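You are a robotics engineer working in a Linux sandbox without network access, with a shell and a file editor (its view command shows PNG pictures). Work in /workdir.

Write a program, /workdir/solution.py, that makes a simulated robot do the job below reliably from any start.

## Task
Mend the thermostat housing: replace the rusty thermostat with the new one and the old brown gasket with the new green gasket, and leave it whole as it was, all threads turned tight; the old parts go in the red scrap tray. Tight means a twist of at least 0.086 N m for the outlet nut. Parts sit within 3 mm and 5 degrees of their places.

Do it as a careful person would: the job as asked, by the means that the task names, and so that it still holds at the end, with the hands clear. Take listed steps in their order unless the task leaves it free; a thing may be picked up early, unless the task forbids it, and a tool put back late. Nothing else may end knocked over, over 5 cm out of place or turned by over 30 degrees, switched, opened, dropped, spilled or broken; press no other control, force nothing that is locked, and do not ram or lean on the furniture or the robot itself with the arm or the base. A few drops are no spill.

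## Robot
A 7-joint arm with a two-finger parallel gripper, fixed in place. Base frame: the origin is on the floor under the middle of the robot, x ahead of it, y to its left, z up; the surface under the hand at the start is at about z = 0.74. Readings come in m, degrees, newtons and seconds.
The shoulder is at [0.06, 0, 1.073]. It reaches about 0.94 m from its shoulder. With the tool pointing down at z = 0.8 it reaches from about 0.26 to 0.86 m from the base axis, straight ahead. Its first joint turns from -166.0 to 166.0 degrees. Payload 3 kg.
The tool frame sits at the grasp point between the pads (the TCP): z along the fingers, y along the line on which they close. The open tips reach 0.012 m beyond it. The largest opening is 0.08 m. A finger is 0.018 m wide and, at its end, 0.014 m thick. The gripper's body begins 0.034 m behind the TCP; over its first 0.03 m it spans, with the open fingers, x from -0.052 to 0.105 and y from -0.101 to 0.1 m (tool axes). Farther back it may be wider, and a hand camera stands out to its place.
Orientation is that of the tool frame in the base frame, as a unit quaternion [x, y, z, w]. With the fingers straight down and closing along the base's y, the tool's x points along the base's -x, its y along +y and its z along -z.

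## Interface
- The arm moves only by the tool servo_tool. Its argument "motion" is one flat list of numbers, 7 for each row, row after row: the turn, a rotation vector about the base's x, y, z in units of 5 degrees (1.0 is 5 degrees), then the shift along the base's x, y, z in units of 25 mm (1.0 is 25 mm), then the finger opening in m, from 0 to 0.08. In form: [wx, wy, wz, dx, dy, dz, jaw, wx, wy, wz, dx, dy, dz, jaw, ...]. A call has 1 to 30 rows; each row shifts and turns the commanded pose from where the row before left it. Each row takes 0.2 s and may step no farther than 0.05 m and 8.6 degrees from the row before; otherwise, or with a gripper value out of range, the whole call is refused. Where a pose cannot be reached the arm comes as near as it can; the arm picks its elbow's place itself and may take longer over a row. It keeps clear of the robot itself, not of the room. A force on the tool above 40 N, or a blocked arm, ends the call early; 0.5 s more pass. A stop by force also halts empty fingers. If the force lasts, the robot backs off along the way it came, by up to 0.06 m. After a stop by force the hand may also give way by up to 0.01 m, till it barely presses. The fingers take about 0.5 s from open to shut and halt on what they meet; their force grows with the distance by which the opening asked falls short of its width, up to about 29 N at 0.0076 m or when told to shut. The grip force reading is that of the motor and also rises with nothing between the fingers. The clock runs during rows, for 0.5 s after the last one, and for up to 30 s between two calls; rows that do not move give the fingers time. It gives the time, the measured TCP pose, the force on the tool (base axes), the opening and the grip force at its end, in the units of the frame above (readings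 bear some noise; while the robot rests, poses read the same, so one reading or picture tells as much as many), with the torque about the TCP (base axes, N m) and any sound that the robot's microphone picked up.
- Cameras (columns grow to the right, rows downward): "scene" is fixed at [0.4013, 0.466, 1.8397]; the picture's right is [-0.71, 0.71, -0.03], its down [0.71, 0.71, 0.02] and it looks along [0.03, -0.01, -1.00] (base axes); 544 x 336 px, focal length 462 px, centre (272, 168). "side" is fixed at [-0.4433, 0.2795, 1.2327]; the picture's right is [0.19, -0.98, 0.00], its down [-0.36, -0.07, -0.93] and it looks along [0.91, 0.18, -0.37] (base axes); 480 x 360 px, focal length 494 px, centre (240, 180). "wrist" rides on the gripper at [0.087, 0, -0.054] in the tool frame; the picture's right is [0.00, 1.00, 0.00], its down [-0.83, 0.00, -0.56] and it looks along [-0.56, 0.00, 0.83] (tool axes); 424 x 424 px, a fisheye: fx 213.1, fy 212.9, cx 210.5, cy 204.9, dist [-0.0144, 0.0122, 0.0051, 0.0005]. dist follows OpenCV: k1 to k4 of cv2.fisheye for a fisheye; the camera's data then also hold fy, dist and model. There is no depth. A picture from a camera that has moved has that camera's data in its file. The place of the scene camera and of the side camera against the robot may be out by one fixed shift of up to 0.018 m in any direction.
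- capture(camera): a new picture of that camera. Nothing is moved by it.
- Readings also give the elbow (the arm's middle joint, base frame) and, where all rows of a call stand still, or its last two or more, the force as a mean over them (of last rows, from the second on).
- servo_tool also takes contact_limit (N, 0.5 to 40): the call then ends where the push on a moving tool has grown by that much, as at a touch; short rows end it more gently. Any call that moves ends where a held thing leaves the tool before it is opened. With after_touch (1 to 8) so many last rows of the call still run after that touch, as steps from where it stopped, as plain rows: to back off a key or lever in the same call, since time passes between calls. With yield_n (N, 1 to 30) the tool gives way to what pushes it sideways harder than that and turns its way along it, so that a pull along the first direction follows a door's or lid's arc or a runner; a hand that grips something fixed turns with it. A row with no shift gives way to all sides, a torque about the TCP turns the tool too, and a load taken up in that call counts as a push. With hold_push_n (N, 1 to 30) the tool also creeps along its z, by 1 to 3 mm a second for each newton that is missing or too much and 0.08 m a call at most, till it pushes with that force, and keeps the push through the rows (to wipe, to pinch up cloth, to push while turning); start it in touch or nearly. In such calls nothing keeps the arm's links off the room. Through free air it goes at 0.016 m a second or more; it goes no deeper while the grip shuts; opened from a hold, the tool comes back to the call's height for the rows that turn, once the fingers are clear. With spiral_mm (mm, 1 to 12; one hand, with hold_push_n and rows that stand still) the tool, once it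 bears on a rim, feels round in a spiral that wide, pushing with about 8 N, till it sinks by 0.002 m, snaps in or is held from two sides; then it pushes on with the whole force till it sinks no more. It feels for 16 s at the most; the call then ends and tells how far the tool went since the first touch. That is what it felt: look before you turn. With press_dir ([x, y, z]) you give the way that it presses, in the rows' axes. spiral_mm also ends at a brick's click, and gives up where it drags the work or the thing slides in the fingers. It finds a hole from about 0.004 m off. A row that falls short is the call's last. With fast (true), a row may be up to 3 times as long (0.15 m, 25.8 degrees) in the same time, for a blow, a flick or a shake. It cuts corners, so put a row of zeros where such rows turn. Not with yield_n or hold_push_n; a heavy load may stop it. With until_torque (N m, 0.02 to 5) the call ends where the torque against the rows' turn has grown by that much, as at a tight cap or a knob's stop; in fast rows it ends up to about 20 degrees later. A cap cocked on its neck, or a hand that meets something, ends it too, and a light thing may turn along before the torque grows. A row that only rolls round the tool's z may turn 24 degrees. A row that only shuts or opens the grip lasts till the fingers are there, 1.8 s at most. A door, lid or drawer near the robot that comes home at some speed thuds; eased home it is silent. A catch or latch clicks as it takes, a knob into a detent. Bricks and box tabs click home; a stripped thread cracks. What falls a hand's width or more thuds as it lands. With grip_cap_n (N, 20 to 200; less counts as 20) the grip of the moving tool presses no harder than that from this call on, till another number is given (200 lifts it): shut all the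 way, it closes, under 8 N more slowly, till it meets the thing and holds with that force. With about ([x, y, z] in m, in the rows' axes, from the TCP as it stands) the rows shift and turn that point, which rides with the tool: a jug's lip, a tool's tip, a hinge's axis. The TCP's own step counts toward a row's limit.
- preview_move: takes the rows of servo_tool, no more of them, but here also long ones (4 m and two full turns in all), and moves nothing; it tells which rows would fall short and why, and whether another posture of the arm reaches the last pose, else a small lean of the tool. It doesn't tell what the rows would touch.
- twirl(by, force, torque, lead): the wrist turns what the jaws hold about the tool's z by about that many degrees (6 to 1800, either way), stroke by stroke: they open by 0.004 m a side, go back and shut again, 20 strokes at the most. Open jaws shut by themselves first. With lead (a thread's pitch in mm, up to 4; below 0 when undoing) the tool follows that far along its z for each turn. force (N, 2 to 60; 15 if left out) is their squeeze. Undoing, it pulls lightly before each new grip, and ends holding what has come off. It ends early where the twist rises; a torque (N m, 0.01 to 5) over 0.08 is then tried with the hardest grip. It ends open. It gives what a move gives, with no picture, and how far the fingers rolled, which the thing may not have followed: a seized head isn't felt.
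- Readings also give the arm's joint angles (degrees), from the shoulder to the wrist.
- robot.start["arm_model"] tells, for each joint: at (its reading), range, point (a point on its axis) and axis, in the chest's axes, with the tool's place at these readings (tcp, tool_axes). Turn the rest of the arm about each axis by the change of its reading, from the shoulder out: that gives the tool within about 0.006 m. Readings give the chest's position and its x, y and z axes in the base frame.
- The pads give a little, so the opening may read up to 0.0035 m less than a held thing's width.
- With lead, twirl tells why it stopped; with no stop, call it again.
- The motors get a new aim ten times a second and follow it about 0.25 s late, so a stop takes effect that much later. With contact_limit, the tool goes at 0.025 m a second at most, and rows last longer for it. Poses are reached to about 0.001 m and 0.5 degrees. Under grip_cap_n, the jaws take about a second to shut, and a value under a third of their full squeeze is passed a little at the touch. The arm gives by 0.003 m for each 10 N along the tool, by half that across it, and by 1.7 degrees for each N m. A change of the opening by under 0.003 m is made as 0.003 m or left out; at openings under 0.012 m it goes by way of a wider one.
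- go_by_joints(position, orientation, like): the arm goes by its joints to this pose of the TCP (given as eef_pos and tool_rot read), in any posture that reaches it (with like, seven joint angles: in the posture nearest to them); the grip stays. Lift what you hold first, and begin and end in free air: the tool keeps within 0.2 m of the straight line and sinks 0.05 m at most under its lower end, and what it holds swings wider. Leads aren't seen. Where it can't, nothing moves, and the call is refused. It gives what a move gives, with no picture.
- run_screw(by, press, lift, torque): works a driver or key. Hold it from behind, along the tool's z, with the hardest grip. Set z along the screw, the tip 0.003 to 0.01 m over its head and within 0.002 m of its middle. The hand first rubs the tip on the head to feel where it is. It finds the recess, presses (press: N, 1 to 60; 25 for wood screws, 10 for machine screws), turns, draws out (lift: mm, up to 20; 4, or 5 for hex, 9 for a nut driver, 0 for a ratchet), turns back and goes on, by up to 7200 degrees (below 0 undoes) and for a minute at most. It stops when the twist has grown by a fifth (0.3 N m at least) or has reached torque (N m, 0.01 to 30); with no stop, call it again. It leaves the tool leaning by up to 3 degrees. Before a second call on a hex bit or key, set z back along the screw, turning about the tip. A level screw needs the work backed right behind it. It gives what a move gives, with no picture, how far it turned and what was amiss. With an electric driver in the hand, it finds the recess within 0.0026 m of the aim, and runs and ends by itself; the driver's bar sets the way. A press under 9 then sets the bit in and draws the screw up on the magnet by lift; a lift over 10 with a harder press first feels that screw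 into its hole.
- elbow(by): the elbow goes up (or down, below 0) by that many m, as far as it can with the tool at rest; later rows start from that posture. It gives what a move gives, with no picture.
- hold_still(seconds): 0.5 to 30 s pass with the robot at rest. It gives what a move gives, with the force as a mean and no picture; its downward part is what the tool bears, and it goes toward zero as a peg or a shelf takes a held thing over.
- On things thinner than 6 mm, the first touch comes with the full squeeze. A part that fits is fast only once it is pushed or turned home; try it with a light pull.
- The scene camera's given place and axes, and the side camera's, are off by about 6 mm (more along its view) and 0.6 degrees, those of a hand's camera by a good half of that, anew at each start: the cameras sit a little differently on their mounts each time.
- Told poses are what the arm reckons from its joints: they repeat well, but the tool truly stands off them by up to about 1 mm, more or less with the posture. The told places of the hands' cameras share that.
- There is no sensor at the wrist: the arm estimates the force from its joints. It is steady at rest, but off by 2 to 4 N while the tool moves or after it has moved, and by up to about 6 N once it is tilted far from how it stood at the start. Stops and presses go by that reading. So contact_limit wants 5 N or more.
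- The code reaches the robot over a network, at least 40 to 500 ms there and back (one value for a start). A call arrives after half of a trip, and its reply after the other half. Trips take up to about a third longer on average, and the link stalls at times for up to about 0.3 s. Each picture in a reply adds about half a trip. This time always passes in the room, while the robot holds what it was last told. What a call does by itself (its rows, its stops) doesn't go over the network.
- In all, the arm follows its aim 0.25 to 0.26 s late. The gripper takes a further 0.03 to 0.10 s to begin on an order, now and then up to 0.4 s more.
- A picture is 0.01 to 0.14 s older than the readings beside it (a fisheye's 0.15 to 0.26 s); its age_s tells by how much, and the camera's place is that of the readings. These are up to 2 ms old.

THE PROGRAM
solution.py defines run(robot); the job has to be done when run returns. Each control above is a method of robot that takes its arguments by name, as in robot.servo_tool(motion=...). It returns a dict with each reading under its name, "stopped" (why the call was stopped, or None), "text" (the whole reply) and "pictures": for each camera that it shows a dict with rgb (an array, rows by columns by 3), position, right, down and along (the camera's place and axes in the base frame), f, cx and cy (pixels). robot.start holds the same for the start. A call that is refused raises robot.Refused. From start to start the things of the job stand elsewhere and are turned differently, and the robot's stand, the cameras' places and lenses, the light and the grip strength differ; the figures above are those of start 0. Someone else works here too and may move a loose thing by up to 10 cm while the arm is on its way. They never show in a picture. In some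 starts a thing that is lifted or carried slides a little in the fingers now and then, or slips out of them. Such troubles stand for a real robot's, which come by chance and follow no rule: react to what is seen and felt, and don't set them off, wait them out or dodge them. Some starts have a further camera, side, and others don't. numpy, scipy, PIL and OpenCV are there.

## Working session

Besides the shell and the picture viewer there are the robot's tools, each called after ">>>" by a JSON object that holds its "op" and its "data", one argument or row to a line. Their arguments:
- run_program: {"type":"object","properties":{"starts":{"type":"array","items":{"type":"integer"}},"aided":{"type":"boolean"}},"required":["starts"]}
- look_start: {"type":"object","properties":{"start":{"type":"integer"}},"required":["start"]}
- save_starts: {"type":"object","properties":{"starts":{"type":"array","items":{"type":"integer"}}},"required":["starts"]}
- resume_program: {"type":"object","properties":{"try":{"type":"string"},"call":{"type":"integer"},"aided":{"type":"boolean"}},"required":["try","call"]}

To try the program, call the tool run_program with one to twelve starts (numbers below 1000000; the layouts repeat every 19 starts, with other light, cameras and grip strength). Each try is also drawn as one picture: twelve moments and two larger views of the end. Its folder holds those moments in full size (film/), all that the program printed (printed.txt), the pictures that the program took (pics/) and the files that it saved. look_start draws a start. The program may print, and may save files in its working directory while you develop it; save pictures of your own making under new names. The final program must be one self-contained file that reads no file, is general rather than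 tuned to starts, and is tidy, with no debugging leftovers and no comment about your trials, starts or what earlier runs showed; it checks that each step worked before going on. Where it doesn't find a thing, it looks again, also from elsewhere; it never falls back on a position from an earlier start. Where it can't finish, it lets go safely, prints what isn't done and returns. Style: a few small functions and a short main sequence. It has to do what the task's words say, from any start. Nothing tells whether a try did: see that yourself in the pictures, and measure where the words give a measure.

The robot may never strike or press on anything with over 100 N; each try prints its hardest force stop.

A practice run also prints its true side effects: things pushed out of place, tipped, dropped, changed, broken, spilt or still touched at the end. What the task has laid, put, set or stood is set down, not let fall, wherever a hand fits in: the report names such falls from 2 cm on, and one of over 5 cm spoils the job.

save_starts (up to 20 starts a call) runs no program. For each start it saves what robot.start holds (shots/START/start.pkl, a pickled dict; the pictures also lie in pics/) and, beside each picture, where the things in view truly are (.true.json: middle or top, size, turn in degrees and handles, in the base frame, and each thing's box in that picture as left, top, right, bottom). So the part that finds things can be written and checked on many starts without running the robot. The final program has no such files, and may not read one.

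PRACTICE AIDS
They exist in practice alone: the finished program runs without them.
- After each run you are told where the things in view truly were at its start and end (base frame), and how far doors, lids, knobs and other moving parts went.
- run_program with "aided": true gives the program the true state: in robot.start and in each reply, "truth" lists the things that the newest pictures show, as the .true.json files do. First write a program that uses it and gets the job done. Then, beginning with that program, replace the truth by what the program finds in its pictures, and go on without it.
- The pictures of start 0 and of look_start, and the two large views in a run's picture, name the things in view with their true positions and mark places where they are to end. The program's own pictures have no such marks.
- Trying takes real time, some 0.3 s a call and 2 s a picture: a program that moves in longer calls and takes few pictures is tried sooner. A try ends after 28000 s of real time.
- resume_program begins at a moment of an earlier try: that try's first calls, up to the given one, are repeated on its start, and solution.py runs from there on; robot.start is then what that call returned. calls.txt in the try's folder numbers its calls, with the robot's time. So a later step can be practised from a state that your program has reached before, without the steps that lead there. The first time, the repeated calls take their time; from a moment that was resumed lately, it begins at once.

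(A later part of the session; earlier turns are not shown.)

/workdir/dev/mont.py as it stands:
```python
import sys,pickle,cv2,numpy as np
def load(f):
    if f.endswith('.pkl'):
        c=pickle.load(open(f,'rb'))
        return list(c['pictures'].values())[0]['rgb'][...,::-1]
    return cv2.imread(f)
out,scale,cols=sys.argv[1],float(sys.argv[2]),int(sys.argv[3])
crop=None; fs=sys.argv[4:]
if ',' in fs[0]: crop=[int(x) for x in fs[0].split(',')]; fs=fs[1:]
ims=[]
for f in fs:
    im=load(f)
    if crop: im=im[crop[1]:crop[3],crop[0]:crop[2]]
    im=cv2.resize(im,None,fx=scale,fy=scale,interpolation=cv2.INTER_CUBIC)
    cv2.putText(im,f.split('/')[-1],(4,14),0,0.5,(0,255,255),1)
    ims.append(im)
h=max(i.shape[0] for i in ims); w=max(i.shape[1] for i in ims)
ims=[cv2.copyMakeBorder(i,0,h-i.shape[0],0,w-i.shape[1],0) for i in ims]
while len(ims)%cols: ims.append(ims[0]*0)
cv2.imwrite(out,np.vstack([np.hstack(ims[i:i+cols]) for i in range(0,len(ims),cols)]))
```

```bash
cd /workdir; R=$(ls -d runs/* | tail -1); cat $R/printed.txt | cut -c1-400
```

```text
[0.51776955 0.44423045]
 t 4.0 p [0.5173, 0.4446, 0.951] yaw 134.97 F [-1.3, 0.5, -1.4] M [-0.03, -0.04, 0.08] gap 0.0305 g 0.0 J [46.6, 22.6, -2.7, 106.1, 1.4, 51.1, -91.8] stop None
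corr t 4.8 p [0.5175, 0.444, 0.9493] yaw 134.97 F [-0.7, -0.2, 0.7] M [0.08, -0.08, 0.02] gap 0.0305 g 0.0 J [46.6, 23.0, -2.7, 105.7, 1.5, 51.6, -91.7] stop None
corr t 5.7 p [0.5178, 0.4444, 0.9507] yaw 134.97 F [0.3, -0.7, 0.6] M [0.12, 0.05, 0.02] gap 0.0305 g 0.1 J [46.6, 22.9, -2.7, 105.6, 1.5, 51.7, -91.7] stop None
corr t 6.5 p [0.5176, 0.4444, 0.9497] yaw 134.97 F [0.1, -0.1, -0.2] M [-0.01, 0.17, -0.02] gap 0.0305 g 0.0 J [46.8, 22.7, -2.8, 106.2, 0.9, 50.8, -91.2] stop None
corr t 7.3 p [0.5183, 0.4433, 0.9495] yaw 134.87 F [-0.5, -1.4, -1.1] M [0.2, -0.12, 0.14] gap 0.0305 g 0.0 J [46.4, 23.0, -2.7, 105.7, 1.5, 51.6, -91.8] stop None
zero t 8.2 p [0.5184, 0.4434, 0.9499] yaw 134.87 F [-0.4, -1.6, -1.2] M [0.21, -0.1, 0.14] gap 0.0305 g 0.0 J [46.5, 22.9, -2.7, 105.7, 1.5, 51.6, -91.8] stop None
+0.2mm t 9.0 p [0.5184, 0.4434, 0.9498] yaw 134.87 F [-0.4, -1.6, -1.1] M [0.21, -0.11, 0.14] gap 0.0305 g 0.2 J [46.5, 22.9, -2.7, 105.7, 1.5, 51.6, -91.8] stop None
+0.2mm t 9.9 p [0.5184, 0.4434, 0.9498] yaw 134.87 F [-0.4, -1.5, -1.2] M [0.21, -0.11, 0.14] gap 0.0305 g 0.0 J [46.5, 22.9, -2.7, 105.7, 1.5, 51.6, -91.8] stop None
+0.2mm t 10.7 p [0.5184, 0.4434, 0.9498] yaw 134.87 F [-0.4, -1.6, -1.1] M [0.23, -0.1, 0.14] gap 0.0305 g 0.0 J [46.5, 22.9, -2.7, 105.7, 1.5, 51.6, -91.8] stop None
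+0.2mm t 11.6 p [0.5191, 0.4441, 0.9495] yaw 134.87 F [-0.1, -2.0, -0.6] M [0.13, 0.06, 0.18] gap 0.0305 g 0.0 J [46.4, 23.1, -2.7, 105.4, 1.5, 51.7, -91.8] stop None
+0.2mm t 12.4 p [0.5191, 0.4441, 0.9496] yaw 134.87 F [-0.2, -2.0, -0.6] M [0.14, 0.05, 0.18] gap 0.0305 g 0.0 J [46.5, 23.1, -2.7, 105.4, 1.5, 51.7, -91.8] stop None
+0.2mm t 13.2 p [0.5191, 0.4441, 0.9496] yaw 134.87 F [-0.2, -2.0, -0.6] M [0.14, 0.05, 0.18] gap 0.0305 g 0.0 J [46.4, 23.1, -2.7, 105.4, 1.5, 51.7, -91.8] stop None
+0.2deg t 14.1 p [0.5191, 0.4441, 0.9496] yaw 135.33 F [0.3, -1.7, -0.6] M [0.14, 0.04, 0.16] gap 0.0305 g 0.0 J [46.4, 23.1, -2.6, 105.4, 1.4, 51.7, -92.3] stop None
+0.2deg t 14.9 p [0.5191, 0.4441, 0.9496] yaw 135.33 F [0.2, -1.8, -0.6] M [0.13, 0.04, 0.16] gap 0.0305 g 0.0 J [46.4, 23.1, -2.6, 105.4, 1.4, 51.7, -92.2] stop None
+0.2deg t 15.7 p [0.519, 0.4441, 0.9496] yaw 135.95 F [0.5, -1.5, -1.0] M [0.22, -0.04, 0.17] gap 0.0305 g 0.1 J [46.3, 23.1, -2.5, 105.4, 1.4, 51.7, -92.7] stop None
+0.2deg t 16.6 p [0.5191, 0.4441, 0.9496] yaw 135.95 F [0.5, -1.5, -1.0] M [0.23, -0.04, 0.17] gap 0.0305 g 0.1 J [46.3, 23.1, -2.5, 105.4, 1.4, 51.7, -92.7] stop None
 t 17.6 p [0.5184, 0.4437, 0.8705] yaw 134.97 F [-0.7, 0.5, 0.1] M [0.04, 0.02, 0.15] gap 0.0305 g 0.2 J [45.6, 30.1, -1.6, 107.6, 1.3, 42.2, -91.8] stop None
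 t 18.5 p [0.5177, 0.4443, 0.87] yaw 135.08 F [-0.9, -1.1, 0.4] M [0.19, -0.11, 0.06] gap 0.0305 g 0.1 J [45.6, 30.1, -1.6, 107.6, 1.3, 42.2, -91.8] stop None
down t 20.7 p [0.518, 0.4452, 0.8434] yaw 135.08 F [-0.7, -1.7, -0.3] M [0.1, -0.13, 0.18] gap 0.0305 g 0.0 J [45.2, 33.0, -1.1, 107.3, 1.1, 39.5, -91.6] stop stopped in row 1: the force on the tool changed by as much as was asked; the commanded pose now lies on the row's line, as far along as the tool got
clock: 20.7
eef_pos: [0.518, 0.4452, 0.8434]
tool_rot: [0.924, -0.382, 0.0, -0.002]
wrist_force: [-0.7, -1.7, -0.3]
moment: [0.1, -0.13, 0.18]
finger_gap: 0.0305
grasp_force: 0.0
joint angles: [45.2, 33.0, -1.1, 107.3, 1.1, 39.5, -91.6]
elbow: [0.2308, 0.1701, 1.293]
joints allow a turn about the tool's z of: [240.0, -150.0]
chest position: [-0.0001, -0.0001, 1.073]
chest axes: [[1.0, 0.0, 0.0], [0.0, 1.0, 0.0], [0.0, 0.0, 1.0]]
stopped in row 1: the force on the tool changed by as much as was asked; the commanded pose now lies on the row's line, as far along as the tool got
155 t 24.2 p [0.5194, 0.4451, 0.8435] yaw 150.82 F [0.3, -2.1, -0.1] M [0.36, -0.08, 0.17] gap 0.0305 g 0.1 J [41.8, 33.4, 2.4, 106.5, -1.7, 40.4, -105.7] stop stopped in row 7: the torque grew by the amount asked; the commanded pose is now the measured one
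135 t 26.6 p [0.5175, 0.4447, 0.8429] yaw 137.44 F [-1.2, 0.0, -2.4] M [0.02, -0.25, 0.12] gap 0.0305 g 0.0 J [43.2, 32.9, 0.8, 107.6, 0.8, 39.0, -94.1] stop stopped in row 6: the torque grew by the amount asked; the commanded pose is now the measured one
 t 29.5 p [0.5186, 0.4449, 0.8427] yaw 105.37 F [-3.6, -5.4, 17.7] M [0.92, 0.28, 0.31] gap 0.0305 g 0.1 J [48.4, 33.3, -4.6, 107.3, 5.0, 39.2, -64.7] stop None
grip t 30.9 p [0.5177, 0.4448, 0.8426] yaw 104.70 F [-8.2, -7.8, 27.1] M [1.24, 0.58, 0.43] gap 0.0122 g 28.1 J [48.4, 33.3, -4.6, 107.1, 5.1, 39.6, -64.1] stop None
clock: 30.9
eef_pos: [0.5177, 0.4448, 0.8426]
tool_rot: [0.792, -0.611, -0.006, -0.002]
wrist_force: [-8.2, -7.8, 27.1]
moment: [1.24, 0.58, 0.43]
finger_gap: 0.0122
grasp_force: 28.1
joint angles: [48.4, 33.3, -4.6, 107.1, 5.1, 39.6, -64.1]
elbow: [0.226, 0.1771, 1.2919]
joints allow a turn about the tool's z of: [210.0, -180.0]
chest position: [-0.0007, -0.0009, 1.0729]
chest axes: [[1.0, 0.0, 0.0007], [0.0, 1.0, 0.0006], [-0.0007, -0.0006, 1.0]]
turn t 32.1 p [0.5178, 0.4451, 0.8428] yaw 113.10 F [-6.6, -6.6, 28.4] M [0.62, 1.39, -0.45] gap 0.0122 g 29.0 J [46.6, 33.8, -2.7, 105.9, 3.5, 41.7, -71.4] stop None
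turn t 33.1 p [0.5175, 0.4451, 0.843] yaw 123.19 F [-6.5, -8.2, 29.4] M [0.72, 1.32, -0.56] gap 0.0122 g 29.1 J [44.7, 33.6, -0.6, 106.1, 1.5, 41.4, -80.1] stop None
turn t 34.2 p [0.5173, 0.4449, 0.843] yaw 133.23 F [-9.2, -6.8, 28.4] M [0.57, 1.15, -0.42] gap 0.0122 g 29.0 J [44.2, 33.5, -0.1, 106.3, 0.9, 41.1, -89.7] stop None
turn t 35.2 p [0.5173, 0.4446, 0.8433] yaw 143.39 F [-8.5, -6.6, 29.1] M [0.56, 1.19, -0.41] gap 0.0122 g 29.1 J [42.3, 33.4, 2.0, 106.6, -1.3, 40.7, -98.4] stop None
turn t 36.3 p [0.5174, 0.4444, 0.8433] yaw 153.51 F [-10.3, -8.5, 29.6] M [0.13, 0.94, -0.26] gap 0.0122 g 28.9 J [40.4, 33.5, 4.0, 106.4, -3.5, 41.1, -107.1] stop None
turn t 37.3 p [0.5177, 0.4441, 0.8433] yaw 163.56 F [-7.7, -8.0, 29.9] M [0.15, 1.22, -0.39] gap 0.0122 g 29.0 J [38.3, 33.5, 6.2, 106.7, -5.4, 40.6, -115.8] stop None
[{'name': 'outlet nut', 'centre': [0.444, 0.518, 0.829], 'size': [0.017, 0.017, 0.012], 'yaw': -45.0, 'tilt': 0, 'foot_top_z': [0.823, 0.835]}, {'name': 'outlet nut', 'centre': [0.518, 0.444, 0.829], 'size': [0.017, 0.017, 0.012], 'yaw': 14.0, 'tilt': 0, 'foot_top_z': [0.823, 0.835]}]
open t 38.4 p [0.5193, 0.4473, 0.8425] yaw 165.64 F [-6.2, -4.2, 35.0] M [0.98, 0.89, 0.13] gap 0.0252 g 0.1 J [37.3, 33.4, 7.2, 107.6, -5.3, 37.8, -118.2] stop None
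[{'name': 'outlet nut', 'centre': [0.444, 0.518, 0.829], 'size': [0.017, 0.017, 0.012], 'yaw': -45.0, 'tilt': 0, 'foot_top_z': [0.823, 0.835]}, {'name': 'outlet nut', 'centre': [0.518, 0.444, 0.829], 'size': [0.017, 0.017, 0.012], 'yaw': 14.0, 'tilt': 0, 'foot_top_z': [0.823, 0.835]}]
```

```bash
cd /workdir; python3 -c "
import pickle,numpy as np
for s in range(19):
    d=pickle.load(open(f'shots/{s}/start.pkl','rb'))
    m=d['arm_model']; w=d['pictures']['wrist']
    from scipy.spatial.transform import Rotation as R
    Rt=R.from_quat(d['tool_rot']).as_matrix()
    print(s,d['chest position'],np.round(d['chest axes'][0],3),m['point'][0],m['range'][6],m['range'][3],'cam',np.round(Rt.T@(w['position']-d['eef_pos']),4),np.round(Rt.T@w['along'],3),w['f'],w['fy'],w['cx'],w['cy'],w['dist'],w['rgb'].shape,d['pictures']['scene']['f'],d['pictures']['scene']['rgb'].shape)
"; R=runs/003_start0; python3 dev/mont.py tmp/c.png 4 2 150,60,330,240 $R/n0s.pkl $R/n1s.pkl;  python3 dev/mont.py tmp/a.png 4 2 110,180,320,380 $R/n0.pkl $R/n3.pkl
```

```text
0 [-0.0001, -0.0001, 1.073] [1. 0. 0.] [0.06, 0.0, 0.0] [-209.0, 119.0] [6.0, 174.0] cam [ 0.0866 -0.0008 -0.0536] [-0.562 -0.001  0.827] 213.1 212.9 210.5 204.9 [-0.0144  0.0122  0.0051  0.0005] (424, 424, 3) 461.6 (336, 544, 3)
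1 [-0.0, 0.0001, 1.0729] [1. 0. 0.] [0.06, 0.0, 0.0] [-209.0, 119.0] [6.0, 174.0] cam [ 0.0869 -0.0011 -0.0533] [-0.564  0.     0.826] 213.1 212.9 210.5 204.9 [-0.0144  0.0122  0.0051  0.0005] (424, 424, 3) 461.6 (336, 544, 3)
2 [-0.0001, -0.0002, 1.0731] [1. 0. 0.] [0.06, 0.0, 0.0] [-209.0, 119.0] [6.0, 174.0] cam [ 0.087  -0.0012 -0.0531] [-0.563 -0.001  0.826] 213.1 212.9 210.5 204.9 [-0.0144  0.0122  0.0051  0.0005] (424, 424, 3) 461.6 (336, 544, 3)
3 [0.0002, 0.0, 1.073] [1. 0. 0.] [0.06, 0.0, 0.0] [-209.0, 119.0] [6.0, 174.0] cam [ 0.0867 -0.001  -0.0532] [-0.562 -0.002  0.827] 213.1 212.9 210.5 204.9 [-0.0144  0.0122  0.0051  0.0005] (424, 424, 3) 414.6 (336, 544, 3)
4 [0.0001, -0.0001, 1.0731] [1. 0. 0.] [0.06, 0.0, 0.0] [-209.0, 119.0] [6.0, 174.0] cam [ 0.087  -0.0008 -0.0532] [-0.562 -0.     0.827] 213.1 212.9 210.5 204.9 [-0.0144  0.0122  0.0051  0.0005] (424, 424, 3) 461.6 (336, 544, 3)
5 [-0.0001, 0.0, 1.0732] [1. 0. 0.] [0.06, 0.0, 0.0] [-209.0, 119.0] [6.0, 174.0] cam [ 0.0867 -0.0008 -0.0533] [-0.563 -0.001  0.827] 213.1 212.9 210.5 204.9 [-0.0144  0.0122  0.0051  0.0005] (424, 424, 3) 461.6 (336, 544, 3)
6 [0.0001, -0.0002, 1.0729] [1. 0. 0.] [0.06, 0.0, 0.0] [-209.0, 119.0] [6.0, 174.0] cam [ 0.0872 -0.0008 -0.0533] [-0.564 -0.001  0.826] 213.1 212.9 210.5 204.9 [-0.0144  0.0122  0.0051  0.0005] (424, 424, 3) 461.6 (336, 544, 3)
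7 [0.0, 0.0, 1.0728] [1. 0. 0.] [0.06, 0.0, 0.0] [-209.0, 119.0] [6.0, 174.0] cam [ 0.087  -0.0011 -0.0532] [-0.561  0.001  0.828] 213.1 212.9 210.5 204.9 [-0.0144  0.0122  0.0051  0.0005] (424, 424, 3) 461.6 (336, 544, 3)
8 [-0.0002, -0.0001, 1.073] [1. 0. 0.] [0.06, 0.0, 0.0] [-209.0, 119.0] [6.0, 174.0] cam [ 0.0866 -0.0012 -0.0534] [-0.563 -0.001  0.827] 213.1 212.9 210.5 204.9 [-0.0144  0.0122  0.0051  0.0005] (424, 424, 3) 461.6 (336, 544, 3)
9 [0.0001, 0.0, 1.0731] [1. 0. 0.] [0.06, 0.0, 0.0] [-209.0, 119.0] [6.0, 174.0] cam [ 0.0868 -0.001  -0.0533] [-0.562  0.     0.827] 213.1 212.9 210.5 204.9 [-0.0144  0.0122  0.0051  0.0005] (424, 424, 3) 352.8 (336, 544, 3)
10 [-0.0, 0.0, 1.073] [1. 0. 0.] [0.06, 0.0, 0.0] [-209.0, 119.0] [6.0, 174.0] cam [ 0.087  -0.0011 -0.0532] [-0.561 -0.001  0.828] 213.1 212.9 210.5 204.9 [-0.0144  0.0122  0.0051  0.0005] (424, 424, 3) 432.6 (336, 544, 3)
11 [-0.0, 0.0, 1.0729] [1. 0. 0.] [0.06, 0.0, 0.0] [-209.0, 119.0] [6.0, 174.0] cam [ 0.0865 -0.0009 -0.0536] [-0.561 -0.001  0.828] 213.1 212.9 210.5 204.9 [-0.0144  0.0122  0.0051  0.0005] (424, 424, 3) 455.8 (336, 544, 3)
12 [-0.0002, 0.0, 1.0729] [1. 0. 0.] [0.06, 0.0, 0.0] [-209.0, 119.0] [6.0, 174.0] cam [ 0.0867 -0.001  -0.053 ] [-0.562  0.     0.827] 213.1 212.9 210.5 204.9 [-0.0144  0.0122  0.0051  0.0005] (424, 424, 3) 461.6 (336, 544, 3)
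13 [0.0, -0.0, 1.0729] [1. 0. 0.] [0.06, 0.0, 0.0] [-209.0, 119.0] [6.0, 174.0] cam [ 0.0868 -0.001  -0.0533] [-0.564  0.001  0.826] 213.1 212.9 210.5 204.9 [-0.0144  0.0122  0.0051  0.0005] (424, 424, 3) 461.6 (336, 544, 3)
14 [-0.0002, 0.0, 1.0729] [1. 0. 0.] [0.06, 0.0, 0.0] [-209.0, 119.0] [6.0, 174.0] cam [ 0.0872 -0.0011 -0.0532] [-0.562 -0.002  0.827] 213.1 212.9 210.5 204.9 [-0.0144  0.0122  0.0051  0.0005] (424, 424, 3) 417.2 (336, 544, 3)
15 [0.0, -0.0, 1.0729] [1. 0. 0.] [0.06, 0.0, 0.0] [-209.0, 119.0] [6.0, 174.0] cam [ 0.087  -0.001  -0.0533] [-0.563 -0.001  0.826] 213.1 212.9 210.5 204.9 [-0.0144  0.0122  0.0051  0.0005] (424, 424, 3) 438.7 (336, 544, 3)
16 [0.0, -0.0, 1.0729] [1. 0. 0.] [0.06, 0.0, 0.0] [-209.0, 119.0] [6.0, 174.0] cam [ 0.0867 -0.001  -0.0531] [-0.563 -0.001  0.826] 213.1 212.9 210.5 204.9 [-0.0144  0.0122  0.0051  0.0005] (424, 424, 3) 360.9 (336, 544, 3)
17 [0.0, 0.0001, 1.0729] [1. 0. 0.] [0.06, 0.0, 0.0] [-209.0, 119.0] [6.0, 174.0] cam [ 0.0868 -0.001  -0.0535] [-0.562  0.     0.827] 213.1 212.9 210.5 204.9 [-0.0144  0.0122  0.0051  0.0005] (424, 424, 3) 461.6 (336, 544, 3)
18 [-0.0, 0.0001, 1.073] [1. 0. 0.] [0.06, 0.0, 0.0] [-209.0, 119.0] [6.0, 174.0] cam [ 0.087  -0.001  -0.0529] [-0.564  0.001  0.826] 213.1 212.9 210.5 204.9 [-0.0144  0.0122  0.0051  0.0005] (424, 424, 3) 340.8 (336, 544, 3)
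```

View /workdir/tmp/c.png

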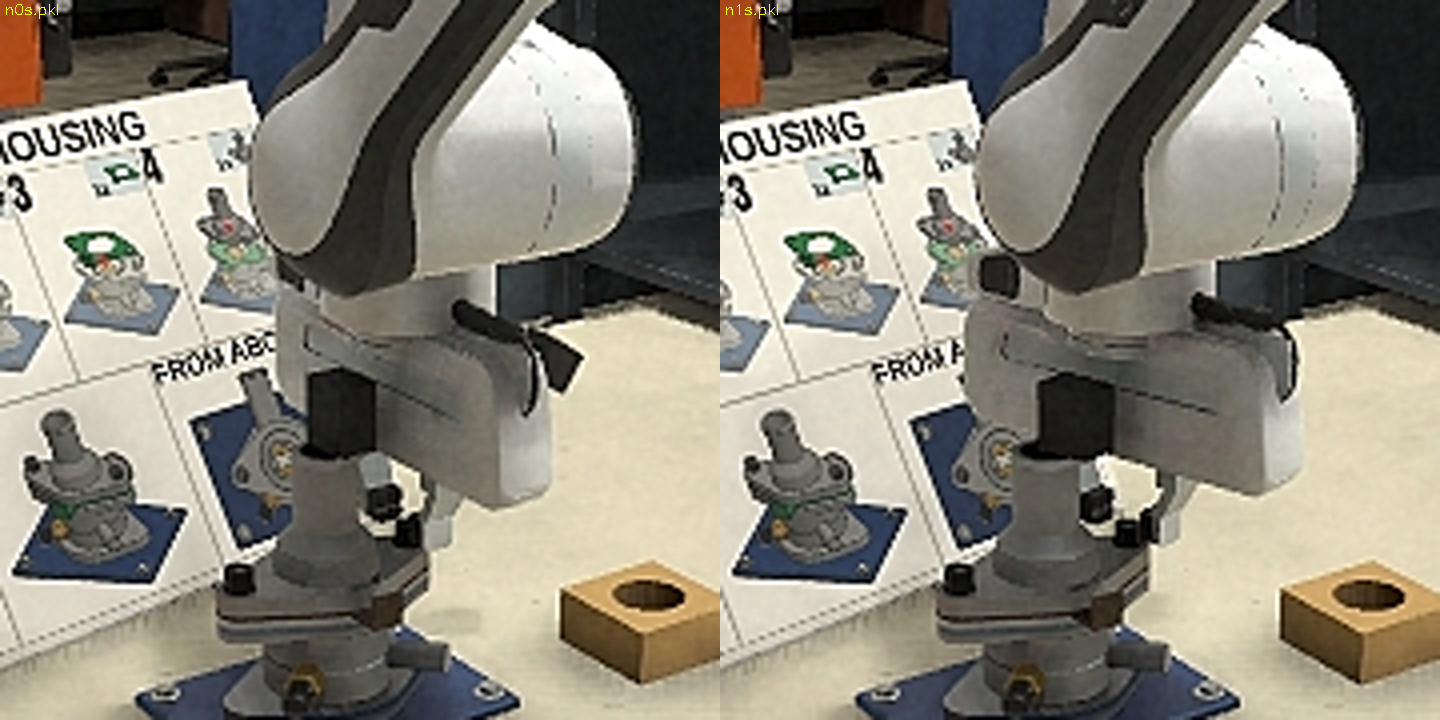

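```bash
cd /workdir; cat > dev/base.py <<'EOF'
import numpy as np, cv2, pickle, time
from scipy.spatial.transform import Rotation as Rot

def tool_R(yaw, pitch=0.0):
    return Rot.from_euler('ZY', [yaw, 180 + pitch], degrees=True)

class Arm:
    def __init__(s, robot):
        s.r = robot; s.last = robot.start; s.jaw = min(0.08, robot.start['finger_gap'])
        s.sync(0.0)
    def sync(s, near):
        s.p = s.pos; s.R = s.rot
        s.y = near + (s.yaw - near + 180) % 360 - 180
        z = Rot.from_euler('z', -s.y, degrees=True).apply(s.R.as_matrix()[:, 2])
        s.pitch = np.degrees(np.arctan2(-z[0], -z[2]))
    @property
    def pos(s): return np.array(s.last['eef_pos'])
    @property
    def rot(s): return Rot.from_quat(s.last['tool_rot'])
    @property
    def yaw(s):
        y = s.rot.as_matrix()[:, 1]
        return np.degrees(np.arctan2(-y[0], y[1]))
    def plan(s, pos=None, yaw=None, jaw=None, pitch=None, step=0.04, turn=8.0, n=1):
        pos = s.p if pos is None else np.array(pos, float)
        yaw = s.y if yaw is None else yaw
        pitch = s.pitch if pitch is None else pitch
        if jaw is not None: s.jaw = jaw
        n = int(max(n, np.ceil(np.linalg.norm(pos - s.p) / step - 1e-6), np.ceil(np.hypot(yaw - s.y, pitch - s.pitch) / turn - 1e-6)))
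        rows = []
        for i in range(1, n + 1):
            R = tool_R(s.y + (yaw - s.y) * i / n, s.pitch + (pitch - s.pitch) * i / n)
            rows.append(list((R * s.R.inv()).as_rotvec(degrees=True) / 5) + list((pos - s.p) / n / 0.025) + [s.jaw])
            s.R = R
        s.p, s.y, s.pitch = pos, yaw, pitch
        return rows
    def run(s, rows, **k):
        for i in range(0, len(rows), 30):
            s.last = s.r.servo_tool(motion=[float(v) for r in rows[i:i + 30] for v in r], **k)
            if s.last['stopped']:
                s.sync(s.y); break
        return s.last
    def go(s, pos=None, yaw=None, jaw=None, pitch=None, step=0.04, turn=8.0, n=1, **k):
        return s.run(s.plan(pos, yaw, jaw, pitch, step, turn, n), **k)
    def say(s, tag=''):
        l = s.last
        print(tag, 't', l['clock'], 'p', l['eef_pos'], 'e', np.round((s.pos - s.p) * 1000, 1), 'yaw %.1f' % s.yaw, 'F', l['wrist_force'], 'M', l['moment'], 'gap', l['finger_gap'], 'g', l['grasp_force'], 'J7', l['joint angles'][6], l['stopped'] or '', [k + ':' + str(l[k]) for k in l if 'sound' in k or 'hear' in k] or '', flush=True)
    def snap(s, name, cam='wrist'):
        c = s.r.capture(camera=cam)
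        c['reading'] = {k: v for k, v in s.last.items() if k != 'pictures'}
        pickle.dump(c, open(f'{name}.pkl', 'wb'))
        return c
    def truth(s, name):
        return [(t['centre'], t['yaw'], t['tilt'], t['foot_top_z']) for t in s.last['truth'] if name in t['name'] and 'centre' in t]
EOF
cat > dev/e3.py <<'EOF'
def run(robot):
    a = Arm(robot)
    H = np.array([0.4808, 0.4808]); u = np.array([1, 1]) / 2 ** .5; v = np.array([-1, 1]) / 2 ** .5
    N = H - 0.052 * v
    a.go([*N, 0.95], 135, jaw=0.024, pitch=-15); a.say()
    a.go([*N, 0.86], 105); a.say(); a.snap('n0')
    a.go([*N, 0.839], contact_limit=8); a.say('down')
    a.snap('n1'); a.snap('n1s', 'side')
    for y in (135, 165, 105):
        a.go(yaw=y); a.say('free')
    z = 0.839
    for i in range(14):
        a.go(jaw=0.0); a.say('grip')
        z += 0.00125 / 6
        a.go([*N, z], yaw=165); a.say('turn')
        print(a.truth('nut'))
        a.run(a.plan(jaw=0.024) + a.plan(yaw=105))
    a.snap('n2')
EOF
cat dev/base.py dev/e3.py > solution.py
```

```text
(no output)
```

>>> {"op": "run_program", "data": {
  "starts": [0],
  "aided": true
}}

```text
start 0: the program ran to its end; ended at 98 s after 52 calls; force stops 0; side effects: none; picture: runs/004_start0/film.png
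truly, at the start (base frame, m): new thermostat middle [0.335, 0.357, 0.765], turned 130.0 degrees; new green gasket middle [0.65, 0.204, 0.749], turned 30.0 degrees; water outlet middle [0.481, 0.481, 0.85], turned -45.0 degrees; outlet nut middle [0.444, 0.518, 0.829], turned -45.0 degrees; outlet nut middle [0.518, 0.444, 0.829], turned -45.0 degrees; rusty thermostat middle [0.481, 0.481, 0.805], turned -45.0 degrees; old brown gasket middle [0.473, 0.473, 0.819], turned -45.0 degrees; red scrap tray inside top [0.276, 0.686, 0.744], turned -45.0 degrees; thermostat rest middle [0.587, 0.318, 0.756], turned -45.0 degrees
truly, at the end (base frame, m): new thermostat middle [0.335, 0.357, 0.765], turned 130.0 degrees; new green gasket middle [0.65, 0.204, 0.749], turned 30.0 degrees; water outlet middle [0.481, 0.481, 0.85], turned -45.0 degrees; outlet nut middle [0.444, 0.518, 0.829], turned -45.0 degrees; outlet nut middle [0.518, 0.444, 0.832], turned 37.0 degrees; rusty thermostat middle [0.481, 0.481, 0.805], turned -45.0 degrees; old brown gasket middle [0.473, 0.473, 0.819], turned -45.0 degrees; red scrap tray inside top [0.276, 0.686, 0.744], turned -45.0 degrees; thermostat rest middle [0.587, 0.318, 0.756], turned -45.0 degrees; leaflet middle [0.634, 0.681, 0.873], turned -33.0 degrees; red scrap tray middle [0.276, 0.686, 0.755], turned -45.0 degrees
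, 0.4441, 0.8401] e [ 0.   0.1 -0.6] yaw 165.3 F [-2.1, -1.6, 3.9] M [0.19, -0.15, 0.17] gap 0.0146 g 28.7 J7 -132.2  
[([0.444, 0.518, 0.829], -45.0, 0, [0.823, 0.835]), ([0.518, 0.444, 0.831], 54.0, 0, [0.825, 0.837])]
grip t 63.0 p [0.5177, 0.4444, 0.8409] e [0.1 0.4 0.2] yaw 105.0 F [1.0, -0.4, 1.3] M [0.33, -0.1, 0.06] gap 0.0142 g 28.7 J7 -85.3  
turn t 65.2 p [0.5174, 0.444, 0.8412] e [-0.2 -0.   0.3] yaw 165.2 F [-0.9, -0.5, 3.7] M [-0.02, -0.04, 0.04] gap 0.0142 g 28.8 J7 -132.2  
[([0.444, 0.518, 0.829], -45.0, 0, [0.823, 0.835]), ([0.518, 0.444, 0.831], 108.0, 0, [0.825, 0.837])]
grip t 69.3 p [0.5177, 0.4442, 0.8391] e [ 0.1  0.2 -1.8] yaw 105.1 F [-0.5, -1.4, -1.8] M [0.28, 0.04, 0.07] gap 0.0156 g 28.6 J7 -85.4  
turn t 71.5 p [0.5177, 0.444, 0.8394] e [ 0.1 -0.  -1.7] yaw 165.1 F [-1.1, -2.1, 0.4] M [0.12, -0.12, 0.07] gap 0.0156 g 29.1 J7 -132.3  
[([0.444, 0.518, 0.829], -45.0, 0, [0.823, 0.835]), ([0.518, 0.444, 0.831], 168.0, 0, [0.825, 0.837])]
grip t 75.3 p [0.5177, 0.4443, 0.8396] e [ 0.1  0.3 -1.5] yaw 104.9 F [2.7, -0.4, -2.7] M [0.17, 0.17, 0.07] gap 0.0149 g 28.8 J7 -85.2  
turn t 77.5 p [0.5176, 0.444, 0.8401] e [ 0.  -0.  -1.2] yaw 165.2 F [-0.8, -3.2, 1.7] M [0.4, 0.23, 0.02] gap 0.0149 g 29.0 J7 -132.2  
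[([0.444, 0.518, 0.829], -45.0, 0, [0.823, 0.835]), ([0.518, 0.444, 0.831], -130.0, 0, [0.825, 0.837])]
grip t 81.2 p [0.5177, 0.4446, 0.8398] e [ 0.1  0.6 -1.5] yaw 105.1 F [0.9, -1.1, 0.3] M [0.31, -0.09, -0.09] gap 0.0156 g 29.4 J7 -85.3  
turn t 83.5 p [0.5179, 0.4439, 0.8398] e [ 0.3 -0.1 -1.7] yaw 165.2 F [-0.3, -2.2, 0.9] M [0.16, 0.13, -0.04] gap 0.0149 g 28.9 J7 -132.0  
[([0.444, 0.518, 0.829], -45.0, 0, [0.823, 0.835]), ([0.518, 0.444, 0.831], -81.0, 0, [0.825, 0.837])]
grip t 86.9 p [0.5178, 0.4441, 0.8397] e [ 0.2  0.1 -1.8] yaw 105.1 F [2.3, -1.5, -0.3] M [0.33, -0.04, 0.07] gap 0.0158 g 29.2 J7 -85.2  
turn t 89.2 p [0.5177, 0.444, 0.8399] e [ 0.1 -0.  -1.8] yaw 165.0 F [-0.4, -2.3, -1.5] M [0.28, 0.11, 0.07] gap 0.0156 g 28.5 J7 -131.7  
[([0.444, 0.518, 0.829], -45.0, 0, [0.823, 0.835]), ([0.518, 0.444, 0.832], -23.0, 0, [0.826, 0.838])]
grip t 92.6 p [0.5177, 0.4445, 0.8397] e [ 0.1  0.5 -2. ] yaw 105.1 F [1.5, -1.6, 0.4] M [0.33, -0.1, 0.09] gap 0.0158 g 29.4 J7 -85.2  
turn t 94.9 p [0.5174, 0.4441, 0.8399] e [-0.2  0.1 -2. ] yaw 165.0 F [-0.5, -1.8, 1.3] M [0.23, -0.22, 0.08] gap 0.0156 g 29.3 J7 -131.8  
[([0.444, 0.518, 0.829], -45.0, 0, [0.823, 0.835]), ([0.518, 0.444, 0.832], 37.0, 0, [0.826, 0.838])]
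```

```bash
cd /workdir; R=$(ls -d runs/* | tail -1); cat $R/printed.txt | cut -c1-250
```

```text
 t 4.1 p [0.5175, 0.444, 0.9502] e [-0.1 -0.   0.2] yaw 135.1 F [-1.1, -0.7, -0.7] M [0.13, 0.01, 0.12] gap 0.0245 g 0.0 J7 -106.6  
 t 5.5 p [0.5172, 0.4438, 0.8605] e [-0.4 -0.2  0.5] yaw 104.9 F [-0.2, -2.1, 0.1] M [0.14, 0.0, 0.08] gap 0.0245 g 0.0 J7 -84.9  
down t 7.2 p [0.5174, 0.4445, 0.8394] e [-0.2  0.5  0.4] yaw 104.9 F [-0.4, -1.5, 1.3] M [0.24, 0.0, 0.14] gap 0.0245 g 0.0 J7 -86.1  
free t 9.1 p [0.5172, 0.4443, 0.8394] e [-0.4  0.3  0.4] yaw 135.0 F [1.0, -1.6, -0.8] M [0.08, 0.21, 0.08] gap 0.0245 g 0.0 J7 -110.6  
free t 10.6 p [0.5167, 0.4442, 0.8397] e [-0.9  0.2  0.7] yaw 165.2 F [-0.5, -0.1, 0.5] M [0.08, 0.06, 0.06] gap 0.0245 g 0.1 J7 -132.7  
free t 12.8 p [0.5172, 0.4444, 0.8387] e [-0.4  0.4 -0.3] yaw 105.0 F [-0.9, -1.2, -1.4] M [0.28, -0.14, 0.16] gap 0.0245 g 0.1 J7 -86.4  
grip t 13.8 p [0.5179, 0.4442, 0.8399] e [0.3 0.2 0.9] yaw 104.7 F [1.3, -0.3, 0.3] M [0.18, 0.0, 0.0] gap 0.0125 g 29.0 J7 -86.4  
turn t 16.1 p [0.5178, 0.444, 0.8401] e [ 0.2 -0.   0.9] yaw 165.3 F [-1.2, -1.8, 3.0] M [0.14, -0.12, -0.02] gap 0.0125 g 29.0 J7 -133.4  
[([0.444, 0.518, 0.829], -45.0, 0, [0.823, 0.835]), ([0.518, 0.444, 0.829], 15.0, 0, [0.823, 0.835])]
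grip t 19.8 p [0.5179, 0.444, 0.8399] e [ 0.3 -0.   0.7] yaw 105.0 F [2.4, -1.2, 0.0] M [0.17, 0.0, 0.13] gap 0.0125 g 29.1 J7 -86.4  
turn t 22.2 p [0.518, 0.444, 0.8401] e [ 0.4 -0.   0.7] yaw 165.2 F [1.0, -1.6, 1.6] M [0.13, 0.05, 0.11] gap 0.0125 g 29.2 J7 -133.2  
[([0.444, 0.518, 0.829], -45.0, 0, [0.823, 0.835]), ([0.518, 0.444, 0.829], 75.0, 0, [0.823, 0.835])]
grip t 25.9 p [0.518, 0.4434, 0.8404] e [ 0.4 -0.6  1. ] yaw 105.1 F [2.3, -3.0, 1.2] M [0.21, 0.11, 0.13] gap 0.0125 g 29.2 J7 -86.7  
turn t 28.1 p [0.5184, 0.4436, 0.8406] e [ 0.8 -0.4  1. ] yaw 165.0 F [1.1, -2.5, 0.9] M [0.22, 0.15, -0.01] gap 0.0125 g 28.5 J7 -132.9  
[([0.444, 0.518, 0.829], -45.0, 0, [0.823, 0.835]), ([0.518, 0.444, 0.83], 135.0, 0, [0.824, 0.836])]
grip t 31.8 p [0.5178, 0.4442, 0.8412] e [0.2 0.2 1.6] yaw 104.9 F [-0.7, -2.9, 2.2] M [0.28, -0.18, 0.01] gap 0.0125 g 29.3 J7 -85.9  
turn t 34.0 p [0.5176, 0.4439, 0.8414] e [ 0.  -0.1  1.6] yaw 164.8 F [-4.0, -1.1, 4.8] M [-0.04, -0.03, 0.14] gap 0.0125 g 28.7 J7 -132.6  
[([0.444, 0.518, 0.829], -45.0, 0, [0.823, 0.835]), ([0.518, 0.444, 0.83], -165.0, 0, [0.824, 0.836])]
grip t 38.3 p [0.5177, 0.4441, 0.841] e [0.1 0.1 1.2] yaw 104.9 F [0.8, -3.2, 3.6] M [0.44, 0.08, 0.15] gap 0.0125 g 29.1 J7 -85.5  
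turn t 40.5 p [0.5176, 0.4439, 0.8412] e [ 0.  -0.1  1.2] yaw 164.8 F [-0.9, -0.9, 4.4] M [-0.08, 0.04, 0.17] gap 0.0125 g 29.4 J7 -132.3  
[([0.444, 0.518, 0.829], -45.0, 0, [0.823, 0.835]), ([0.518, 0.444, 0.83], -105.0, 0, [0.824, 0.836])]
grip t 44.8 p [0.5176, 0.4446, 0.8413] e [0.  0.6 1.3] yaw 105.1 F [0.1, -1.4, 0.9] M [0.11, -0.2, -0.02] gap 0.0125 g 28.9 J7 -85.6  
turn t 47.0 p [0.5172, 0.4442, 0.8415] e [-0.4  0.2  1.2] yaw 164.7 F [-0.9, -3.2, 4.7] M [0.04, 0.12, 0.06] gap 0.0125 g 28.1 J7 -132.1  
[([0.444, 0.518, 0.829], -45.0, 0, [0.823, 0.835]), ([0.518, 0.444, 0.83], -45.0, 0, [0.824, 0.836])]
grip t 50.9 p [0.518, 0.4439, 0.8396] e [ 0.4 -0.1 -0.7] yaw 104.9 F [1.8, -1.4, -1.7] M [0.14, -0.06, 0.11] gap 0.0146 g 29.1 J7 -85.3  
turn t 53.1 p [0.518, 0.444, 0.8398] e [ 0.4 -0.  -0.7] yaw 164.9 F [1.6, -2.1, -0.7] M [-0.03, 0.05, 0.19] gap 0.0146 g 29.1 J7 -132.2  
[([0.444, 0.518, 0.829], -45.0, 0, [0.823, 0.835]), ([0.518, 0.444, 0.83], 10.0, 0, [0.824, 0.836])]
grip t 57.0 p [0.5172, 0.4448, 0.8395] e [-0.4  0.8 -1. ] yaw 104.8 F [0.3, -0.1, -0.1] M [0.16, 0.12, 0.01] gap 0.0156 g 29.3 J7 -85.2  
turn t 59.3 p [0.5176, 0.4441, 0.8401] e [ 0.   0.1 -0.6] yaw 165.3 F [-2.1, -1.6, 3.9] M [0.19, -0.15, 0.17] gap 0.0146 g 28.7 J7 -132.2  
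[([0.444, 0.518, 0.829], -45.0, 0, [0.823, 0.835]), ([0.518, 0.444, 0.831], 54.0, 0, [0.825, 0.837])]
grip t 63.0 p [0.5177, 0.4444, 0.8409] e [0.1 0.4 0.2] yaw 105.0 F [1.0, -0.4, 1.3] M [0.33, -0.1, 0.06] gap 0.0142 g 28.7 J7 -85.3  
turn t 65.2 p [0.5174, 0.444, 0.8412] e [-0.2 -0.   0.3] yaw 165.2 F [-0.9, -0.5, 3.7] M [-0.02, -0.04, 0.04] gap 0.0142 g 28.8 J7 -132.2  
[([0.444, 0.518, 0.829], -45.0, 0, [0.823, 0.835]), ([0.518, 0.444, 0.831], 108.0, 0, [0.825, 0.837])]
grip t 69.3 p [0.5177, 0.4442, 0.8391] e [ 0.1  0.2 -1.8] yaw 105.1 F [-0.5, -1.4, -1.8] M [0.28, 0.04, 0.07] gap 0.0156 g 28.6 J7 -85.4  
turn t 71.5 p [0.5177, 0.444, 0.8394] e [ 0.1 -0.  -1.7] yaw 165.1 F [-1.1, -2.1, 0.4] M [0.12, -0.12, 0.07] gap 0.0156 g 29.1 J7 -132.3  
[([0.444, 0.518, 0.829], -45.0, 0, [0.823, 0.835]), ([0.518, 0.444, 0.831], 168.0, 0, [0.825, 0.837])]
grip t 75.3 p [0.5177, 0.4443, 0.8396] e [ 0.1  0.3 -1.5] yaw 104.9 F [2.7, -0.4, -2.7] M [0.17, 0.17, 0.07] gap 0.0149 g 28.8 J7 -85.2  
turn t 77.5 p [0.5176, 0.444, 0.8401] e [ 0.  -0.  -1.2] yaw 165.2 F [-0.8, -3.2, 1.7] M [0.4, 0.23, 0.02] gap 0.0149 g 29.0 J7 -132.2  
[([0.444, 0.518, 0.829], -45.0, 0, [0.823, 0.835]), ([0.518, 0.444, 0.831], -130.0, 0, [0.825, 0.837])]
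grip t 81.2 p [0.5177, 0.4446, 0.8398] e [ 0.1  0.6 -1.5] yaw 105.1 F [0.9, -1.1, 0.3] M [0.31, -0.09, -0.09] gap 0.0156 g 29.4 J7 -85.3  
turn t 83.5 p [0.5179, 0.4439, 0.8398] e [ 0.3 -0.1 -1.7] yaw 165.2 F [-0.3, -2.2, 0.9] M [0.16, 0.13, -0.04] gap 0.0149 g 28.9 J7 -132.0  
[([0.444, 0.518, 0.829], -45.0, 0, [0.823, 0.835]), ([0.518, 0.444, 0.831], -81.0, 0, [0.825, 0.837])]
grip t 86.9 p [0.5178, 0.4441, 0.8397] e [ 0.2  0.1 -1.8] yaw 105.1 F [2.3, -1.5, -0.3] M [0.33, -0.04, 0.07] gap 0.0158 g 29.2 J7 -85.2  
turn t 89.2 p [0.5177, 0.444, 0.8399] e [ 0.1 -0.  -1.8] yaw 165.0 F [-0.4, -2.3, -1.5] M [0.28, 0.11, 0.07] gap 0.0156 g 28.5 J7 -131.7  
[([0.444, 0.518, 0.829], -45.0, 0, [0.823, 0.835]), ([0.518, 0.444, 0.832], -23.0, 0, [0.826, 0.838])]
grip t 92.6 p [0.5177, 0.4445, 0.8397] e [ 0.1  0.5 -2. ] yaw 105.1 F [1.5, -1.6, 0.4] M [0.33, -0.1, 0.09] gap 0.0158 g 29.4 J7 -85.2  
turn t 94.9 p [0.5174, 0.4441, 0.8399] e [-0.2  0.1 -2. ] yaw 165.0 F [-0.5, -1.8, 1.3] M [0.23, -0.22, 0.08] gap 0.0156 g 29.3 J7 -131.8  
[([0.444, 0.518, 0.829], -45.0, 0, [0.823, 0.835]), ([0.518, 0.444, 0.832], 37.0, 0, [0.826, 0.838])]
```

```bash
cd /workdir; cat >> dev/base.py <<'EOF'

def true_housing(robot):
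    t = [t for t in robot.start['truth'] if t['name'] == 'water outlet'][0]
    ang = t['yaw'] + 90
    u = np.array([np.cos(np.radians(ang)), np.sin(np.radians(ang))]); v = np.array([-u[1], u[0]])
    c = np.array(t['centre'][:2])
    return round(c @ u, 2) * u + round(c @ v, 2) * v, u, v, ang
EOF
cat > dev/e4.py <<'EOF'
def run(robot):
    a = Arm(robot)
    H, u, v, ang = true_housing(robot)
    N = H + 0.052 * v
    out = ang - 90
    a.go([*N, 0.95], out, jaw=0.024, pitch=-15); a.say()
    a.go([*N, 0.86], out + 30); a.say(); a.snap('n0')
    a.go([*N, 0.8415], contact_limit=8); a.say('down')
    a.go(yaw=out - 30); a.say('free'); print(a.last['text'])
    z = 0.8415
    for i in range(70):
        rows = []
        if i: rows = a.plan([*N, z], jaw=0.024)[:0] + [[0,0,0,0,0,0,0.024]]
        if i:
            a.p = p_last
            rows += a.plan([*N, z], yaw=out - 30, turn=20) + a.plan()
        rows += a.plan(jaw=0.0)
        z += 0.00125 / 6
        rows += a.plan([*N, z + (0.002 if i > 20 else 0)], yaw=out + 30, turn=20)
        p_last = a.p
        a.run(rows, fast=True); a.say(f'turn {i}')
        t = max(a.truth('nut'), key=lambda t: t[0][1]); print(t)
        if i > 20 and (abs(a.pos[2] - a.p[2]) < 0.0007 or t[3][0] - (z - 0.0185) > 0.001):
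            a.go(a.p + [0, 0, 0.003]); a.say('pull')
            t = max(a.truth('nut'), key=lambda t: t[0][1]); print(t)
            p_last = a.p
            if t[3][0] - (z - 0.0185) > 0.002: break
    a.snap('n1')
    a.go(a.p + [0, 0, 0.02]); a.snap('n2')
    a.go(yaw=out); a.snap('n3')
EOF
cat dev/base.py dev/e4.py > solution.py
```

```text
(no output)
```

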